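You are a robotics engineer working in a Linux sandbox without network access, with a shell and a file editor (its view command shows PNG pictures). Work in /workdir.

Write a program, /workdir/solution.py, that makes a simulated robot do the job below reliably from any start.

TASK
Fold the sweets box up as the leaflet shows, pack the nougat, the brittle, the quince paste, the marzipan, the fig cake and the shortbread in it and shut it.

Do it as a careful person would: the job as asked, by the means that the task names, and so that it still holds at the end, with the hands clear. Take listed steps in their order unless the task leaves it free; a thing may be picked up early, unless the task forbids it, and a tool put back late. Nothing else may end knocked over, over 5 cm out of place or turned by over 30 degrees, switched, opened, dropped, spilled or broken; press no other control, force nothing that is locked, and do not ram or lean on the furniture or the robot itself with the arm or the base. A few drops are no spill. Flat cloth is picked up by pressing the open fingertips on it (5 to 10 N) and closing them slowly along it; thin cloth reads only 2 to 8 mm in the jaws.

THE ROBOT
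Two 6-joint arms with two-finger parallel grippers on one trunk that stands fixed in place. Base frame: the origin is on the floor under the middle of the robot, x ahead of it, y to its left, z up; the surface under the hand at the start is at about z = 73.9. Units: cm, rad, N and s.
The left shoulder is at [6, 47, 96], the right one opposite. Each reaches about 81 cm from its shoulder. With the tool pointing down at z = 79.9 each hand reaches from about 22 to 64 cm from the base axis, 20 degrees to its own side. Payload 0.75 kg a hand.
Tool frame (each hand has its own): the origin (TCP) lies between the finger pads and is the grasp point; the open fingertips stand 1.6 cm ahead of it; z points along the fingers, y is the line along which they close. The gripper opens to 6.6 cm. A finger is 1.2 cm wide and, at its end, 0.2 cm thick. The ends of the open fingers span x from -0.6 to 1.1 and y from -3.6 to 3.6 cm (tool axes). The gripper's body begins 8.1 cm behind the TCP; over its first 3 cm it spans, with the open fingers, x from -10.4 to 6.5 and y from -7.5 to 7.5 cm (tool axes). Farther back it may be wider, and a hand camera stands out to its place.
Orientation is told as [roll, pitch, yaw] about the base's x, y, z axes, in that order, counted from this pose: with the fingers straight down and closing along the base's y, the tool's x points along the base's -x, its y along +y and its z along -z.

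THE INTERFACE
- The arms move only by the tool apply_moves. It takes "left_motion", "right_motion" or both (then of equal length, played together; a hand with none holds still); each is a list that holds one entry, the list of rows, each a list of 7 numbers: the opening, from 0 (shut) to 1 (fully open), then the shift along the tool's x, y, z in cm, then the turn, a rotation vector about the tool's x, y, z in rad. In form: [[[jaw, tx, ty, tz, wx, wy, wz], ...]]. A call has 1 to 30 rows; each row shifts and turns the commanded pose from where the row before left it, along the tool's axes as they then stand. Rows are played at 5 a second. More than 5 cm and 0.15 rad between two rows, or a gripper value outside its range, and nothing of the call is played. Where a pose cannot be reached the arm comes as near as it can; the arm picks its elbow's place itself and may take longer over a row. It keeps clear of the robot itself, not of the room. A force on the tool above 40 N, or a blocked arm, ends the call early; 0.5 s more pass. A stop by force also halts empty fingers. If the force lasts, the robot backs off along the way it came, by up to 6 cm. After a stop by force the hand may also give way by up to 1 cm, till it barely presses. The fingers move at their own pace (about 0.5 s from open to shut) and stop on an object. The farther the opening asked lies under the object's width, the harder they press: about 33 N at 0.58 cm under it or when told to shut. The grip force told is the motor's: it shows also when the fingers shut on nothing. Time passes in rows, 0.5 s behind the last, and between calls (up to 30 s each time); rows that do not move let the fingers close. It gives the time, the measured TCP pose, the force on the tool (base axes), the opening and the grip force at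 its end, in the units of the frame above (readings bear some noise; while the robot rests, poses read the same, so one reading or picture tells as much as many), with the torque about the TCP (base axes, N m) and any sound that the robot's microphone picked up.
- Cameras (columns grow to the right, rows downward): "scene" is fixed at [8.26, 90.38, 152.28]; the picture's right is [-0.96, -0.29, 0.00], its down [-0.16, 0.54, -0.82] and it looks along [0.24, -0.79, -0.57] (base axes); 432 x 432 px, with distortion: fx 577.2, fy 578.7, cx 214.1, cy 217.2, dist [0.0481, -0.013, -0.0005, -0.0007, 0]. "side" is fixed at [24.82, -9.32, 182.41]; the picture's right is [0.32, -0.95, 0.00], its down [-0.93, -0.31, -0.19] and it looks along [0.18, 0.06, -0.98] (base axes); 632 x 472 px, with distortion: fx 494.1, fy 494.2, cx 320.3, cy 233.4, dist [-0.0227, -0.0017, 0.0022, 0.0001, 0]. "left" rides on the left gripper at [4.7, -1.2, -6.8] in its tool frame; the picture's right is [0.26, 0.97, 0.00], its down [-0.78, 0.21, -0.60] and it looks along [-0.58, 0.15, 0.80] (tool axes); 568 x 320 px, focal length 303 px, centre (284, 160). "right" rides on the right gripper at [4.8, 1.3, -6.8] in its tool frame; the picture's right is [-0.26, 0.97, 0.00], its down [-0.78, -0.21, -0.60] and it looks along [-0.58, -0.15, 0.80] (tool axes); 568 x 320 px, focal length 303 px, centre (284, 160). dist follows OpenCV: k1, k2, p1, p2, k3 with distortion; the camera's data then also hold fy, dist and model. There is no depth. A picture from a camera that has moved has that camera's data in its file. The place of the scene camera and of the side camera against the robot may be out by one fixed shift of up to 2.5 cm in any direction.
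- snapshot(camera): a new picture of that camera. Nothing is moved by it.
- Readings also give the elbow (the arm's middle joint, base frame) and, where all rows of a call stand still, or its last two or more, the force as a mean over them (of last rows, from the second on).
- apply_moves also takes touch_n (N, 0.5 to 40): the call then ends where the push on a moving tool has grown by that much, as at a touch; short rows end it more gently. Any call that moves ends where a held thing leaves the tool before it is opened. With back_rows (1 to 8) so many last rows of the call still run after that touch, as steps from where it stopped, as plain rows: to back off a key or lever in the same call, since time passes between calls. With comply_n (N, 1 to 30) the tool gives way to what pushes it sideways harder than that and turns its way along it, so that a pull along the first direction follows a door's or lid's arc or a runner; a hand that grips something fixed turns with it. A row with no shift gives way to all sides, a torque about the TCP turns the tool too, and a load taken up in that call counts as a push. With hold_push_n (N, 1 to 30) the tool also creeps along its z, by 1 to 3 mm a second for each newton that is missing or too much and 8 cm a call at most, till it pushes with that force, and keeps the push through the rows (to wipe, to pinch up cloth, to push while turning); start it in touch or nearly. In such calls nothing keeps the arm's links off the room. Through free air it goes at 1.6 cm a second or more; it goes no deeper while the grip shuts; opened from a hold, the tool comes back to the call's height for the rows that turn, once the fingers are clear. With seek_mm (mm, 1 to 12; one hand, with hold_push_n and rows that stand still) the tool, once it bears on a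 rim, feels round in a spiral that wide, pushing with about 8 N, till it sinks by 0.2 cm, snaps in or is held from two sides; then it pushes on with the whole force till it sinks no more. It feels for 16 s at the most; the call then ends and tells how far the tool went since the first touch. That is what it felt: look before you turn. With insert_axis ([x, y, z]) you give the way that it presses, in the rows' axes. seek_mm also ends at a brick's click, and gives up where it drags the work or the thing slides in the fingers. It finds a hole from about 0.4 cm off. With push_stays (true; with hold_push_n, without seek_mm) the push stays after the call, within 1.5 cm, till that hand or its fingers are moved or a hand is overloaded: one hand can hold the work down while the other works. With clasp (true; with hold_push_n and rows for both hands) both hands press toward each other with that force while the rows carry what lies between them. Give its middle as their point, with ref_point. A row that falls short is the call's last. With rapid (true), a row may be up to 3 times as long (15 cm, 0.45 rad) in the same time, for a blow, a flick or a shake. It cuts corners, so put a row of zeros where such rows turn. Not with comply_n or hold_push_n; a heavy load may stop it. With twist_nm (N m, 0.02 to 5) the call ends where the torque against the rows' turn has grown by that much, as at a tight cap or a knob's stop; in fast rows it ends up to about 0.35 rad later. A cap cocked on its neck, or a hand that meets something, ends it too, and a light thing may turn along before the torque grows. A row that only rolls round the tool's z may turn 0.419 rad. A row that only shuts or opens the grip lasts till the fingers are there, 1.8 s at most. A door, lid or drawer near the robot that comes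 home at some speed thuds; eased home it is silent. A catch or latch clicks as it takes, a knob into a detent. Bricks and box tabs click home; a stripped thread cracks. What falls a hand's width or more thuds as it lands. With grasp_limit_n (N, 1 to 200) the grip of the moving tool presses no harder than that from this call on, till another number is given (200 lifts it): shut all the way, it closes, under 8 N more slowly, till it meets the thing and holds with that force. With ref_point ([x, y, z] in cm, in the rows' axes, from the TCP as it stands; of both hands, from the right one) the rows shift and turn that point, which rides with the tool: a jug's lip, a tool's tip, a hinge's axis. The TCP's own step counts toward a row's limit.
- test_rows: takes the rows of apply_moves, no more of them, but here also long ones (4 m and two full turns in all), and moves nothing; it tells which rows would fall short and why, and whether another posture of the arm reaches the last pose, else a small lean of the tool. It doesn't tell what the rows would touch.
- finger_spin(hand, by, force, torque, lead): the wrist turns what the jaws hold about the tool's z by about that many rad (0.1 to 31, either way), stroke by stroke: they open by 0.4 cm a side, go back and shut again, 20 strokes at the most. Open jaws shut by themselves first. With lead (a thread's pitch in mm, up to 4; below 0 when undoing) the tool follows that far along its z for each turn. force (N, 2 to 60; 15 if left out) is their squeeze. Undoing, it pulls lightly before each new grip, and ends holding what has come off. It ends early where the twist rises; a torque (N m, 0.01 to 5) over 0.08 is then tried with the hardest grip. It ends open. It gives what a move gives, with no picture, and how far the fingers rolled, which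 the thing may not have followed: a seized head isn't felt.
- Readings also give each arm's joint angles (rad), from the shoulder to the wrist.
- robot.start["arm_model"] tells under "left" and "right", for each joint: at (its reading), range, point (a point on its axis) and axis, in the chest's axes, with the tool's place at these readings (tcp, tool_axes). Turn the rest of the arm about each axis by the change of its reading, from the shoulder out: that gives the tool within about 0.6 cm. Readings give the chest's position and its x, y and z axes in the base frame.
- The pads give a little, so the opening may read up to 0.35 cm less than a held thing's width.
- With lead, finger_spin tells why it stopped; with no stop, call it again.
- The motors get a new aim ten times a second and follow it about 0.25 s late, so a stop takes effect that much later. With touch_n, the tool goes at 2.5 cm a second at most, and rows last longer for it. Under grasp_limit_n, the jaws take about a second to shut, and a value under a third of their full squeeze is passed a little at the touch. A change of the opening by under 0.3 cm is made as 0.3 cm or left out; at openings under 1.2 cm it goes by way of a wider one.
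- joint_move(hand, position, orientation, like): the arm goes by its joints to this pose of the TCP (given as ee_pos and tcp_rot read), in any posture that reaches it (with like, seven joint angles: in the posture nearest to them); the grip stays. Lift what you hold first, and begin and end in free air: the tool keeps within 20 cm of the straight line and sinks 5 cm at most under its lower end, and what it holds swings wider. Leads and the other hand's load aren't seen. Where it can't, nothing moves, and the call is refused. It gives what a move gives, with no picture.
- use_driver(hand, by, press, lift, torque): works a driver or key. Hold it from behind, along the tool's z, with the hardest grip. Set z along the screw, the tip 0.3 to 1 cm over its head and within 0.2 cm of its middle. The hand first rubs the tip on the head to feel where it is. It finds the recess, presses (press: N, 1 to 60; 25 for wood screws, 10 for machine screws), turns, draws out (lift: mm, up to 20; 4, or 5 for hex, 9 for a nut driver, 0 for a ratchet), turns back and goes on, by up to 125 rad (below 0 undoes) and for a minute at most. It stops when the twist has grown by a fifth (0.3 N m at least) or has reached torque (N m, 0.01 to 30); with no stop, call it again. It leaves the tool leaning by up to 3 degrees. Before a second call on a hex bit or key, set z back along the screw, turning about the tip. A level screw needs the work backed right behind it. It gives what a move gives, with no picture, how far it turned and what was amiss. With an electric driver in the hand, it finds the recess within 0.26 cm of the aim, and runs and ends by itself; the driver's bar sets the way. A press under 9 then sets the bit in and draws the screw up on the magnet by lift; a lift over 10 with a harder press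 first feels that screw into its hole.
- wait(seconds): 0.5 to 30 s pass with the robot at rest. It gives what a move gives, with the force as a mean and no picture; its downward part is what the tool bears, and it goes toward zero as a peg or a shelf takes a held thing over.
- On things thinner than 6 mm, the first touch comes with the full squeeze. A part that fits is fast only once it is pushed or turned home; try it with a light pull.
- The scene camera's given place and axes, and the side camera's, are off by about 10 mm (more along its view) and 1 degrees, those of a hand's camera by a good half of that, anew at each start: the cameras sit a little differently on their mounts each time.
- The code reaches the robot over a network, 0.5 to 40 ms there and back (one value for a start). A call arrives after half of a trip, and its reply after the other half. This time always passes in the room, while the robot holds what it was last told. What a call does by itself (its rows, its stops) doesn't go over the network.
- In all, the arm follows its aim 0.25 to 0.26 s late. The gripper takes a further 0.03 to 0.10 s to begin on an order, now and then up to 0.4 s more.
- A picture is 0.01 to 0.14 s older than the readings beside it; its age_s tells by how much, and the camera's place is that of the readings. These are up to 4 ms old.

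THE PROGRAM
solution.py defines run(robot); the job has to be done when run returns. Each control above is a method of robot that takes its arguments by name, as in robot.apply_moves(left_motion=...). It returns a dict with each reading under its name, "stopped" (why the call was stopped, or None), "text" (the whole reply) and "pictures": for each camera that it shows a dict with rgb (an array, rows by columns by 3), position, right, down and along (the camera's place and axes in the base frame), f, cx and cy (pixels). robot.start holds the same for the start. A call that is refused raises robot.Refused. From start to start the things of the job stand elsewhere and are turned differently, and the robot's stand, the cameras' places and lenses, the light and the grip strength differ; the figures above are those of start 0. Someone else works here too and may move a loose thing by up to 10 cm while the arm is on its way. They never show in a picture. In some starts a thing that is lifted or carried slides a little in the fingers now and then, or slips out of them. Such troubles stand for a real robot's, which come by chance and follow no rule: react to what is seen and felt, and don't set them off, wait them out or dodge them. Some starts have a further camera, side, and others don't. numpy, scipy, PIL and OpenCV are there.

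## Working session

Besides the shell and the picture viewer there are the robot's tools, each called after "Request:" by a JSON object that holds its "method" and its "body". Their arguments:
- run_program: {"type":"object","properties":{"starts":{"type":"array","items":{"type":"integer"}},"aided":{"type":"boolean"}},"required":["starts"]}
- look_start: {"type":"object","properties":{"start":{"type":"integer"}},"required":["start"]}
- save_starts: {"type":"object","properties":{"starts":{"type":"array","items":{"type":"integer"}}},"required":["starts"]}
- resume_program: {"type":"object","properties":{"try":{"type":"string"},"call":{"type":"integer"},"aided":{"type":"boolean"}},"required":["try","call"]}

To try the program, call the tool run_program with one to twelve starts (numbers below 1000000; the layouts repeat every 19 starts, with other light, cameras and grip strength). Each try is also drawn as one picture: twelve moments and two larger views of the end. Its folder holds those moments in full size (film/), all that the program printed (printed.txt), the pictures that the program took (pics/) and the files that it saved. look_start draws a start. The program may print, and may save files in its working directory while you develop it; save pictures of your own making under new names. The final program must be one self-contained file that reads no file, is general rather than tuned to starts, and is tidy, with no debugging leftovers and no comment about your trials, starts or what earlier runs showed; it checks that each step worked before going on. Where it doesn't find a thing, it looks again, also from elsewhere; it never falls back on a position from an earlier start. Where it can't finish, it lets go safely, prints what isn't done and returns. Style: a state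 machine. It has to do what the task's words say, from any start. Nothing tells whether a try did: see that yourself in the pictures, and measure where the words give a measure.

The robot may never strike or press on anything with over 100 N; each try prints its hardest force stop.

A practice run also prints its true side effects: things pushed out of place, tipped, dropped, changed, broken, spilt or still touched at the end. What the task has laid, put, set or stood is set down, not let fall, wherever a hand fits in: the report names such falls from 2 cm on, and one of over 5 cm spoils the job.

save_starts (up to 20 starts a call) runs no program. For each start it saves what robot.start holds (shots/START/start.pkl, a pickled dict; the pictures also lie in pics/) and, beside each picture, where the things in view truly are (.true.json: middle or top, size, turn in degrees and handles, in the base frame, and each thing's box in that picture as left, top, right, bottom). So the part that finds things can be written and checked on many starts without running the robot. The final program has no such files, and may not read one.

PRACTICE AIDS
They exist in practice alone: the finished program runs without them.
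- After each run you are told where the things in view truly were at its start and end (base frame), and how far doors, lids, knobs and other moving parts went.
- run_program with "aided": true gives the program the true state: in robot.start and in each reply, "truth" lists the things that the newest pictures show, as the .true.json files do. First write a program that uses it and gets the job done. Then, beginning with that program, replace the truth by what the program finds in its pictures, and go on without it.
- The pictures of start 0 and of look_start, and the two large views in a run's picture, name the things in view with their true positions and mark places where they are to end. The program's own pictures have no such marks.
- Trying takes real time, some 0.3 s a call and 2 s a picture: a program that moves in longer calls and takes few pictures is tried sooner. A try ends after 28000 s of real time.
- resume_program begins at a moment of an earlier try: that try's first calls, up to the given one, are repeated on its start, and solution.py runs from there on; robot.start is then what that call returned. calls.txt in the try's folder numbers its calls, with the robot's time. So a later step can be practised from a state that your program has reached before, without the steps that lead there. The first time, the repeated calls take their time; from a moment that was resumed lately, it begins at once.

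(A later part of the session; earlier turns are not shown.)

```bash
cd /workdir; cat solution.py; wc -l dev/*.py; cat dev/m.py
```

```text
import sys,time; sys.path.insert(0,'/workdir/dev')
from lid import *
import lid
def run(robot):
    b=Bot(robot,17); L=b.L; R=b.R; L.jaw=0; R.jaw=0
    try:
        L.path([dict(p=L.p+[0,2,2])]); R.path([dict(p=R.p+[2,-3,12]),dict(p=R.p+[4,-14,17])]); lstate(b); lid.lidnow=lambda b,f=lidnow:f(b) if 'lid' in b.truth or R.jaw>3 else (6,21); shut(b)
    except (Unreach,robot.Refused) as e: print('FAIL',e)
    finally: b.snap('scene'); b.snap('right'); print(b.state()); b.save()
   22 dev/armerr.py
   21 dev/armerr2.py
   88 dev/blankfit.py
   21 dev/camlib.py
   76 dev/core0.py
   76 dev/core1.py
   28 dev/fake.py
   62 dev/fingerfit.py
   19 dev/ident.py
  273 dev/job.py
  118 dev/job_old.py
   18 dev/layouts.py
  206 dev/lid.py
  165 dev/m.py
   42 dev/probe.py
   18 dev/servo.py
   18 dev/sheet.py
   12 dev/show.py
   46 dev/steps.py
   13 dev/stub.py
 1342 total
import numpy as np, pickle, builtins
from scipy.spatial.transform import Rotation as Rot
np.set_printoptions(precision=2,suppress=True,linewidth=200,legacy='1.25')
A=np.array; rad=np.radians; deg=np.degrees; norm=np.linalg.norm
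R0=np.diag([-1.,1,-1]); UP=A([0,0,1.]); TZ=73.9; IDX=[0,1,3,4,5,6]
TIP=A([0.33,0,1.51]); BAND=rad([.05,.65,.35,.22,.22,.25]); STIFF=A([50,300,250,9,40,10.])
CAL={17:dict(right=[.44,.01,.09,-.68,-.43,1.92],left=[-1.11,1.33,-1.95,-.05,3.81,0]),14:dict(right=[.8,-.36,.89,-1.07,-1.79,-.52],left=[1.55,.72,-.93,-3.84,-.06,1.49])}
def dbg(*a):
    with open('dbg.txt','a') as f: print(*a,file=f)
def Rof(rpy): return Rot.from_euler('xyz',rpy).as_matrix()@R0
def rv(w):
    t=np.sqrt(w[0]**2+w[1]**2+w[2]**2)
    if t<1e-12: return np.eye(3)
    x,y,z=w[0]/t,w[1]/t,w[2]/t; K=A([[0,-z,y],[z,0,-x],[-y,x,0]]); return np.eye(3)+np.sin(t)*K+(1-np.cos(t))*K@K
def lg(R): return Rot.from_matrix(R).as_rotvec()
def unit(v): v=A(v,float); return v/norm(v)
def frame(z,y):
    z=unit(z); y=A(y,float); y=unit(y-z*(y@z)); return np.column_stack([np.cross(y,z),y,z])
def Rz(a): return rv([0,0,a])
def lean(d,t,y): return frame(unit(d)*np.sin(rad(t))-UP*np.cos(rad(t)),y)
def cs(a): return np.cos(rad(a)),np.sin(rad(a))
BODY=A([[x,y,z] for x,y in ((-10.4,-2.5),(-10.4,2.5),(6.5,-2.5),(6.5,2.5),(-2,7.5),(2,7.5),(-2,-7.5),(2,-7.5)) for z in (-9.7,-12.7)])
class Unreach(Exception): pass
class Arm:
    def __init__(s,m,chest=(0,0,96)):
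        s.q0=A(m['at'])[IDX]; s.pt=A(m['point'])[IDX]+chest; s.ax=A([unit(a) for a in A(m['axis'])[IDX]]); s.rng=A(m['range'])[IDX]
        s.p0=A(m['tcp'])+chest; U,_,V=np.linalg.svd(A(m['tool_axes']).T); s.R0=U@V
    def fk(s,q):
        R=np.eye(3); t=np.zeros(3); ax=[]; pt=[]
        for a,p,d in zip(s.ax,s.pt,q-s.q0):
            ax.append(R@a); pt.append(R@p+t); Q=rv(a*d); t=t+R@(p-Q@p); R=R@Q
        p=R@s.p0+t; ax=A(ax); pt=A(pt)
        return p,R@s.R0,np.vstack([np.cross(ax,p-pt).T,ax.T])
    def ik(s,p,R,q,calm=0):
        q=A(q,float); W=A([3,3,3,20,20,20]); q3=q[3]; D=np.diag([0,0,0,calm,0,0])
        for i in range(30):
            a,Q,J=s.fk(q); e=np.r_[p-a,lg(R@Q.T)]*W; J=J*W[:,None]
            d=np.linalg.solve(J.T@J+0.3*np.eye(6)+D,J.T@e+D[3]*(q3-q[3]))
            n=np.clip(q+d*min(1,0.5/(np.abs(d).max()+1e-9)),s.rng[:,0],s.rng[:,1]); d=n-q; q=n
            if np.abs(d).max()<3e-5: break
        return q,norm(e[:3])/3+max(0,norm(e[3:])-(1.5 if abs(q[4])<.4 else .3)*(calm>0))
class Hand:
    def __init__(s,bot,name,off):
        s.bot=bot; s.h=name; s.arm=Arm(bot.model[name]); s.off=rad(off); s.jaw=min(6.6,bot.last[name+'_opening']); s.anchor()
    def q(s):
        r=s.bot.last; return s.arm.ik(A(r[s.h+'_ee_pos']),Rof(r[s.h+'_tcp_rot']),A(r[s.h+'_joint angles'])[IDX])[0]
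    def at(s,q): p,R,_=s.arm.fk(q+s.off); return p+R@TIP,R
    def pose(s): return s.at(s.q())
    def force(s): return A(s.bot.last[s.h+'_force'])
    def torque(s): return A(s.bot.last[s.h+'_torque'])
    def opening(s): return s.bot.last[s.h+'_opening']
    def anchor(s):
        s.qd=s.q(); s.qc=s.qd.copy(); s.lag=np.zeros(6); s.bias=getattr(s,'bias',np.zeros(6)); s.p,s.R=s.at(s.qd); s.f=np.zeros(3); s.m=np.zeros(3)
    def solve(s,p,R,q,calm=5):
        q,e=s.arm.ik(p-R@TIP,R,q+s.off,calm); return q-s.off,e
    def posture(s,p,R):
        a=s.arm; d=p-21.6*R[:,2]-a.pt[1]; q=a.q0.copy(); q[:]=np.arctan2(d[1],d[0]),.4,1.3,0,0,0
        for i in range(20):
            t,Q,J=a.fk(q); J=(J[:3]+np.cross(J[3:].T,-20*Q[:,2]).T)[:,:3]; e=p-R@TIP-20*R[:,2]-(t-20*Q[:,2])
            dq=np.linalg.solve(J.T@J+4*np.eye(3),J.T@e); q[:3]=np.clip(q[:3]+np.clip(dq,-.4,.4),a.rng[:3,0],a.rng[:3,1])
        _,Q,J=a.fk(q); X,Y=J[3:,3],J[3:,4]; F=np.column_stack([X,Y,np.cross(X,Y)])
        q[3:]=Rot.from_matrix(F.T@R@Q.T@F).as_euler('XYX')*[1,1,np.sign(X@J[3:,5])]
        if abs(q[3])>2.2: q[3:]=q[3]-np.pi*np.sign(q[3]),-q[4],q[5]-np.pi*np.sign(q[5])
        if abs(q[4])<.1: q[3:]=0,q[4]*np.cos(q[3]),(q[5]+q[3]*np.sign(X@J[3:,5])+np.pi)%(2*np.pi)-np.pi
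        return s.solve(A(p,float),R,q-s.off,5*(abs(q[4])<.1))
    def room(s,q):
        p,R=s.at(q); P=p+BODY@R.T; return min(np.maximum(P[:,0]-18,P[:,2]-83).min(),P[:,2].min()-TZ)
    def margin(s,way):
        p,R=way[0]['p'],way[0]['R']; q,e=s.posture(p,R); m=.5; spin=0
        for w in way:
            d=lg(R.T@w['R']); n=int(norm(d)/.25)+1
            for t in np.arange(1,n+1)/n:
                if e>.1: return -10-e
                q3=q[3]; q,e=s.solve(p+t*(w['p']-p),R@rv(t*d),q); spin+=abs(q[3]-q3); m=min(m,(q-s.arm.rng[:,0]).min(),(s.arm.rng[:,1]-q).min(),.2*s.room(q))
            p,R=w['p'],w['R']
        return m-.15*spin if e<.1 else -10-e
    def row(s,qc,big):
        a,Ra,_=s.arm.fk(s.qc); b,Rb,_=s.arm.fk(qc); s.qc=qc; d=Ra.T@(b-a); w=lg(Ra.T@Rb)
        n=int(max(1,np.ceil(norm(d)/4.9/big),np.ceil(norm(w)/0.149/big)))
        return [[float(x) for x in (np.clip(s.jaw/6.6,0,1),*(rv(-w*i/n)@d/n),*(w/n))] for i in range(n)]
    def plan(s,way,step=3,turn=0.14,big=1):
        rows=[]
        for w_ in way:
            p=A(w_.get('p',s.p),float); R=w_.get('R',s.R); f=A(w_.get('f',s.f),float); jaw=w_.get('jaw',s.jaw); w=lg(s.R.T@R); j0=s.jaw; m=A(w_.get('m',0*f if 'f' in w_ else s.m),float)
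            n=int(max(w_.get('n',1),np.ceil(norm(p-s.p)/step-1e-6),np.ceil(norm(w)/turn-1e-6)))
            for t in np.arange(1,n+1)/n:
                q,e=s.solve(s.p+t*(p-s.p),s.R@rv(w*t),s.qd)
                if e>0.1: raise Unreach(f'{s.h} {s.p+t*(p-s.p)} {e:.2f} {deg(q)}')
                s.lag=np.clip(s.lag+4*(q-s.qd),-BAND,BAND); s.qd=q; J=s.arm.fk(q)[2]; s.jaw=j0+t*(jaw-j0) if w_.get('ramp') else jaw
                F=s.f+t*(f-s.f); M=s.m+t*(m-s.m)+np.cross(s.R@rv(w*t)@TIP,F)/100
                rows+=s.row(q+s.lag+s.bias+w_.get('dq',0)+(J[:3].T@F/100+J[3:].T@M)/STIFF,big)
            s.p,s.R,s.f,s.m=p,R,f,m
        return rows
    def path(s,way,step=3,turn=0.14,tag='',**k):
        rows=s.plan(way,step,turn,3 if k.get('rapid') else 1)
        for i in range(0,len(rows),30):
            s.bot.last=r=s.bot.r.apply_moves(**{s.h+'_motion':[rows[i:i+30]]},**k)
            if r['stopped']: break
        s.report(tag)
        if r['stopped']: s.anchor()
        return r
    def report(s,tag):
        p,R=s.pose(); r=s.bot.last
        dbg(f"{r['time_s']:5.1f} {s.h[0]} {tag}",p.round(1),'e',(p-s.p).round(1),deg(lg(R@s.R.T)).round(1),'F',s.force().round(0),round(r[('left','right')[s.h=='left']+'_force'][2]),'j',s.opening(),r[s.h+'_finger_force'],*[l for l in r['text'].split('\n') if not l.startswith(('left','right','chest','time_s')) and 'so far' not in l])
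    def tau(s):
        J=s.arm.fk(s.q())[2]; return J[:3].T@s.force()/100+J[3:].T@s.torque()
    def joints(s,qs,tag='',**k):
        s.bot.last=r=s.bot.r.apply_moves(**{s.h+'_motion':[sum((s.row(q,1) for q in qs),[])]},**k); s.report(tag)
        if r['stopped']: s.anchor()
        return r
    def go(s,tag='',**w): return s.path([w],tag=tag)
    def trim(s,n=2,tol=0.1):
        for i in range(n):
            p,R=s.pose()
            if norm(p-s.p)<tol and norm(lg(R@s.R.T))<0.007: break
            if norm(p-s.p)>2.5: raise Unreach(f'{s.h} fell short {p} {s.p}')
            e=s.qd-s.q(); s.lag=np.where(np.abs(e)>0.001,np.sign(e)*BAND,s.lag); s.bias=np.clip(s.bias+0.8*e,-.04,.04); s.path([{}],tag='trim')
    def jump(s,p,R,**_):
        q,e=s.posture(p,R)
        if e>.1: raise Unreach(f'jump {s.h} {p} {e:.2f} {deg(q)}')
        s.lag=np.clip(4*(q-s.qd),-BAND,BAND); s.qc=q+s.bias+s.lag; a,Q,_=s.arm.fk(s.qc)
        s.bot.last=s.bot.r.joint_move(hand=s.h,position=[float(x) for x in a],orientation=[float(x) for x in Rot.from_matrix(Q@R0).as_euler('xyz')],like=[float(x) for x in np.insert(s.qc,2,0)])
        s.qd=q; s.p,s.R,s.f,s.m=A(p,float),R,np.zeros(3),np.zeros(3); s.report('jump')
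        if s.bot.last['stopped']: raise Unreach('jump stopped')
    def rise(s,z=10,**k):
        s.path([dict(p=s.p+max(0,TZ+z-s.p[2])*UP,f=0*UP,**k)],grasp_limit_n=200)
    def hover(s,w,jaw,z=10):
        if s.p[2]<TZ+z-1 or abs(jaw-s.jaw)>.1: s.rise(z,jaw=jaw)
        s.jump(w['p']*[1,1,0]+(TZ+z)*UP,w['R'])
PIV={'right side':(-10.15,-.15),'left side':(10.15,-.15),'front wall':(0,10.15),'back wall':(0,-10.15)}
class Bot:
    def __init__(s,robot,start):
        s.r=robot; s.last=robot.start; s.log=[]; s.truth={}
        s.model=pickle.load(open(f'/workdir/shots/{start}/start.pkl','rb'))['arm_model']
        s.L=Hand(s,'left',CAL[start]['left']); s.R=Hand(s,'right',CAL[start]['right'])
    def snap(s,c,tag=''):
        r=s.r.snapshot(camera=c); T={t['name'].replace('sweets box ',''):t for t in r.get('truth',[])}; s.truth.update(T); s.seen=T; s.when={**getattr(s,'when',{}),**{n:s.last['time_s'] for n in T}}
        s.log.append(dict(tag=tag,cam=c,pic=r['pictures'][c],read={k:v for k,v in s.last.items() if k not in('pictures','text')},truth=T))
        b=T.get('sweets box')
        if b:
            a=rad(b['yaw']-180); ax=[t['axis'] for n,t in T.items() if n in('front wall','wall top','inner wall')]
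            if 'lid' in T and abs(T['lid']['now'])<3 and abs(T.get('back wall',{}).get('now',0))<3: d=A(b['centre'])-T['lid']['centre']; a=np.arctan2(-d[0],d[1])
            s.B=Rz(a); s.c=A([*b['centre'][:2],TZ])
        dbg('     snap',len(s.log)-1,c,tag,s.state())
    def state(s):
        b=s.truth.get('sweets box',{}); return f"{b.get('centre')} {b.get('yaw')} {b.get('tilt')} "+' '.join(''.join(w[0] for w in n.split())+f"={t['now']:.0f}"+'?'*(s.when[n]<s.last['time_s']-.3) for n,t in s.truth.items() if abs(t.get('now',0))>0.7)
    def ang(s,name,cam='right'):
        for c in (cam,'scene','left'):
            s.snap(c,name)
            if name in s.seen: break
        return s.truth.get(name,{}).get('now')
    def both(s,wl,wr,tag='',**k):
        L,R=[],[]
        for a,b in zip(wl,wr):
            L+=s.L.plan([a]); R+=s.R.plan([b])
            for rows,h in ((L,s.L),(R,s.R)): rows+=[[h.jaw/6.6]+[0.]*6]*(max(len(L),len(R))-len(rows))
        for i in range(0,len(L),30):
            s.last=r=s.r.apply_moves(left_motion=[L[i:i+30]],right_motion=[R[i:i+30]],**k)
            if r['stopped']: break
        for h in (s.L,s.R):
            h.report(tag)
            if r['stopped']: h.anchor()
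        return r
    def W(s,u,v,z): return s.c+s.B@A([u,v,z])
    def save(s): pickle.dump(dict(snaps=s.log,model=s.model),open('log.pkl','wb'))
```

Request:
{"method": "resume_program", "body": {"try": "083_start17", "call": 763, "aided": true}}

```text
start 17: the program ran to its end; ended at 848 s after 35 calls; force stops 0; side effects: sweets box lid is still touched; picture: runs/086_start17/film.png
truly, at the start (base frame, cm): sweets box middle [41.2, -15.1, 74.0], turned -179.0 degrees; nougat middle [28.4, 10.8, 74.8], turned 5.0 degrees; sweets box inside top [41.2, -15.3, 74.2], turned -179.0 degrees; brittle middle [29.3, 21.3, 74.8], turned -24.0 degrees; quince paste middle [39.0, 9.9, 74.8], turned -4.0 degrees; marzipan middle [40.4, 23.0, 74.8], turned -30.0 degrees; fig cake middle [56.7, 9.2, 74.8], turned 20.0 degrees; shortbread middle [48.5, 11.5, 74.8], turned 36.0 degrees; sweets box inner wall middle [40.9, 3.0, 74.0], turned to 0.0 degrees (shut 90.0, open 0.0); sweets box right side middle [28.6, -15.4, 74.0], turned to 0.0 degrees (shut 90.0, open 0.0); sweets box wall top middle [40.9, 0.3, 74.0], turned to -0.0 degrees (shut 90.0, open 0.0); sweets box right front ear middle [28.4, -2.6, 74.0], turned to -0.0 degrees (shut 90.0, open 0.0); sweets box front wall middle [41.0, -2.5, 74.0], turned to -0.0 degrees (shut 90.0, open 0.0); sweets box right back ear middle [28.8, -27.9, 74.0], turned to 0.0 degrees (shut 90.0, open 0.0); sweets box back wall middle [41.4, -27.8, 74.0], turned to -0.0 degrees (shut 90.0, open 0.0); sweets box left side middle [53.8, -14.9, 74.0], turned to 0.0 degrees (shut 90.0, open 0.0)
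truly, at the end (base frame, cm): sweets box middle [31.2, -7.4, 74.0], turned -156.0 degrees; nougat middle [28.2, 11.6, 74.8], turned -1.0 degrees; sweets box inside top [31.3, -7.5, 74.2], turned -156.0 degrees; brittle middle [29.3, 21.3, 74.8], turned -24.0 degrees; quince paste middle [39.0, 9.9, 74.8], turned -4.0 degrees; marzipan middle [40.4, 23.0, 74.8], turned -30.0 degrees; fig cake middle [56.7, 9.2, 74.8], turned 20.0 degrees; shortbread middle [48.5, 11.5, 74.8], turned 36.0 degrees; sweets box lid flap middle [34.4, -14.7, 97.3], turned to 91.2 degrees (shut 90.0, open 0.0); sweets box back wall middle [35.8, -17.7, 76.3], turned to 63.7 degrees (shut 90.0, open 0.0); sweets box lid middle [35.7, -17.6, 88.0], turned to 33.4 degrees (shut 90.0, open 0.0); sweets box right back ear middle [28.4, -19.5, 76.6], turned to 87.2 degrees (shut 90.0, open 0.0); sweets box left back ear middle [42.1, -13.5, 76.6], turned to 87.2 degrees (shut 90.0, open 0.0); sweets box left lid wing middle [43.7, -12.0, 88.1], turned to 93.2 degrees (shut 90.0, open 0.0); sweets box right lid wing middle [26.1, -19.6, 88.1], turned to 92.9 degrees (shut 90.0, open 0.0); sweets box wall top middle [27.3, 1.6, 79.0], turned to 76.1 degrees (shut 90.0, open 0.0)
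truly, parts that move: sweets box inner wall turns from 90 (shut) to 0 (open) degrees: 0 at the start, 0 to 102.9 on the way, 102.9 at the end; sweets box right side turns from 90 (shut) to 0 (open) degrees: 0 at the start, 0 to 89.2 on the way, 88.4 at the end; sweets box wall top turns from 90 (shut) to 0 (open) degrees: -0 at the start, -0 to 89.2 on the way, 76.1 at the end; sweets box right front ear turns from 90 (shut) to 0 (open) degrees: -0 at the start, -0 to -0 on the way, -0 at the end; sweets box front wall turns from 90 (shut) to 0 (open) degrees: -0 at the start, -0 to 89.6 on the way, 89.6 at the end; sweets box right back ear turns from 90 (shut) to 0 (open) degrees: 0 at the start, 0 to 118.5 on the way, 87.2 at the end; sweets box back wall turns from 90 (shut) to 0 (open) degrees: -0 at the start, -0 to 91.6 on the way, 63.7 at the end; sweets box left side turns from 90 (shut) to 0 (open) degrees: 0 at the start, 0 to 89.2 on the way, 88.4 at the end
l [-0.7 11.5  9.6] [ 2. -4. -4.] r [ 5.7 -4.1 28.1] [ 3.  1. -2.] [ 33.4 -15.2] 18 be=21 la=9 wt=89 rbe=82 lbe=78 
l [ 0.1 10.4  1.1] [-1.  4.  2.] r [ 5.6 -4.1 28.3] [ 2.  1. -1.] [ 33.4 -15.2] 18 be=6 la=21 wt=89 rbe=82 lbe=78 
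l [0.1 9.9 1. ] [-0.  3.  3.] r [  0.1 -15.    2. ] [ 2. -3.  2.] [ 33.3 -14.8] 19 be=23 la=51 llw=93 wt=89 rbe=82 lbe=78 []
l [0.1 9.8 0.6] [-4. 10.  8.] r [  0.2 -14.5   4.9] [  9. -18.  -1.] [ 33.6 -14.2] 21 be=50 la=40 llw=93 wt=80 rbe=82 lbe=80 []
l [0.1 9.7 0.6] [-7. 14. 10.] r [ -1.3 -12.2   6.6] [  4. -23.   6.] [ 34.4 -13.7] 26 be=97 la=45 llw=93? wt=76 rbe=118 lbe=118 []
l [0.  9.9 0.6] [-5. 13.  9.] r [ -1.4 -12.5   6.2] [  6. -19.   4.] [ 34.5 -13.8] 26 be=96 la=45 llw=93? wt=76 rbe=118? lbe=119 []
l [ 0.2 -3.8 17.5] [-2.  5.  0.] r [ -1.2 -15.2   6.7] [-2. -1.  2.] [31.3 -7.6] 24 be=65 la=33 rlw=93 llw=93 lf=92 wt=76 rbe=87 lbe=87 []
FAIL box moved
[31.3, -7.4, 74.1] -156.0 0 wt=76 fw=90? iw=103? rs=88? ls=88 rbe=87 lbe=87 bw=64 l=33 llw=93 lf=91 rlw=93
```

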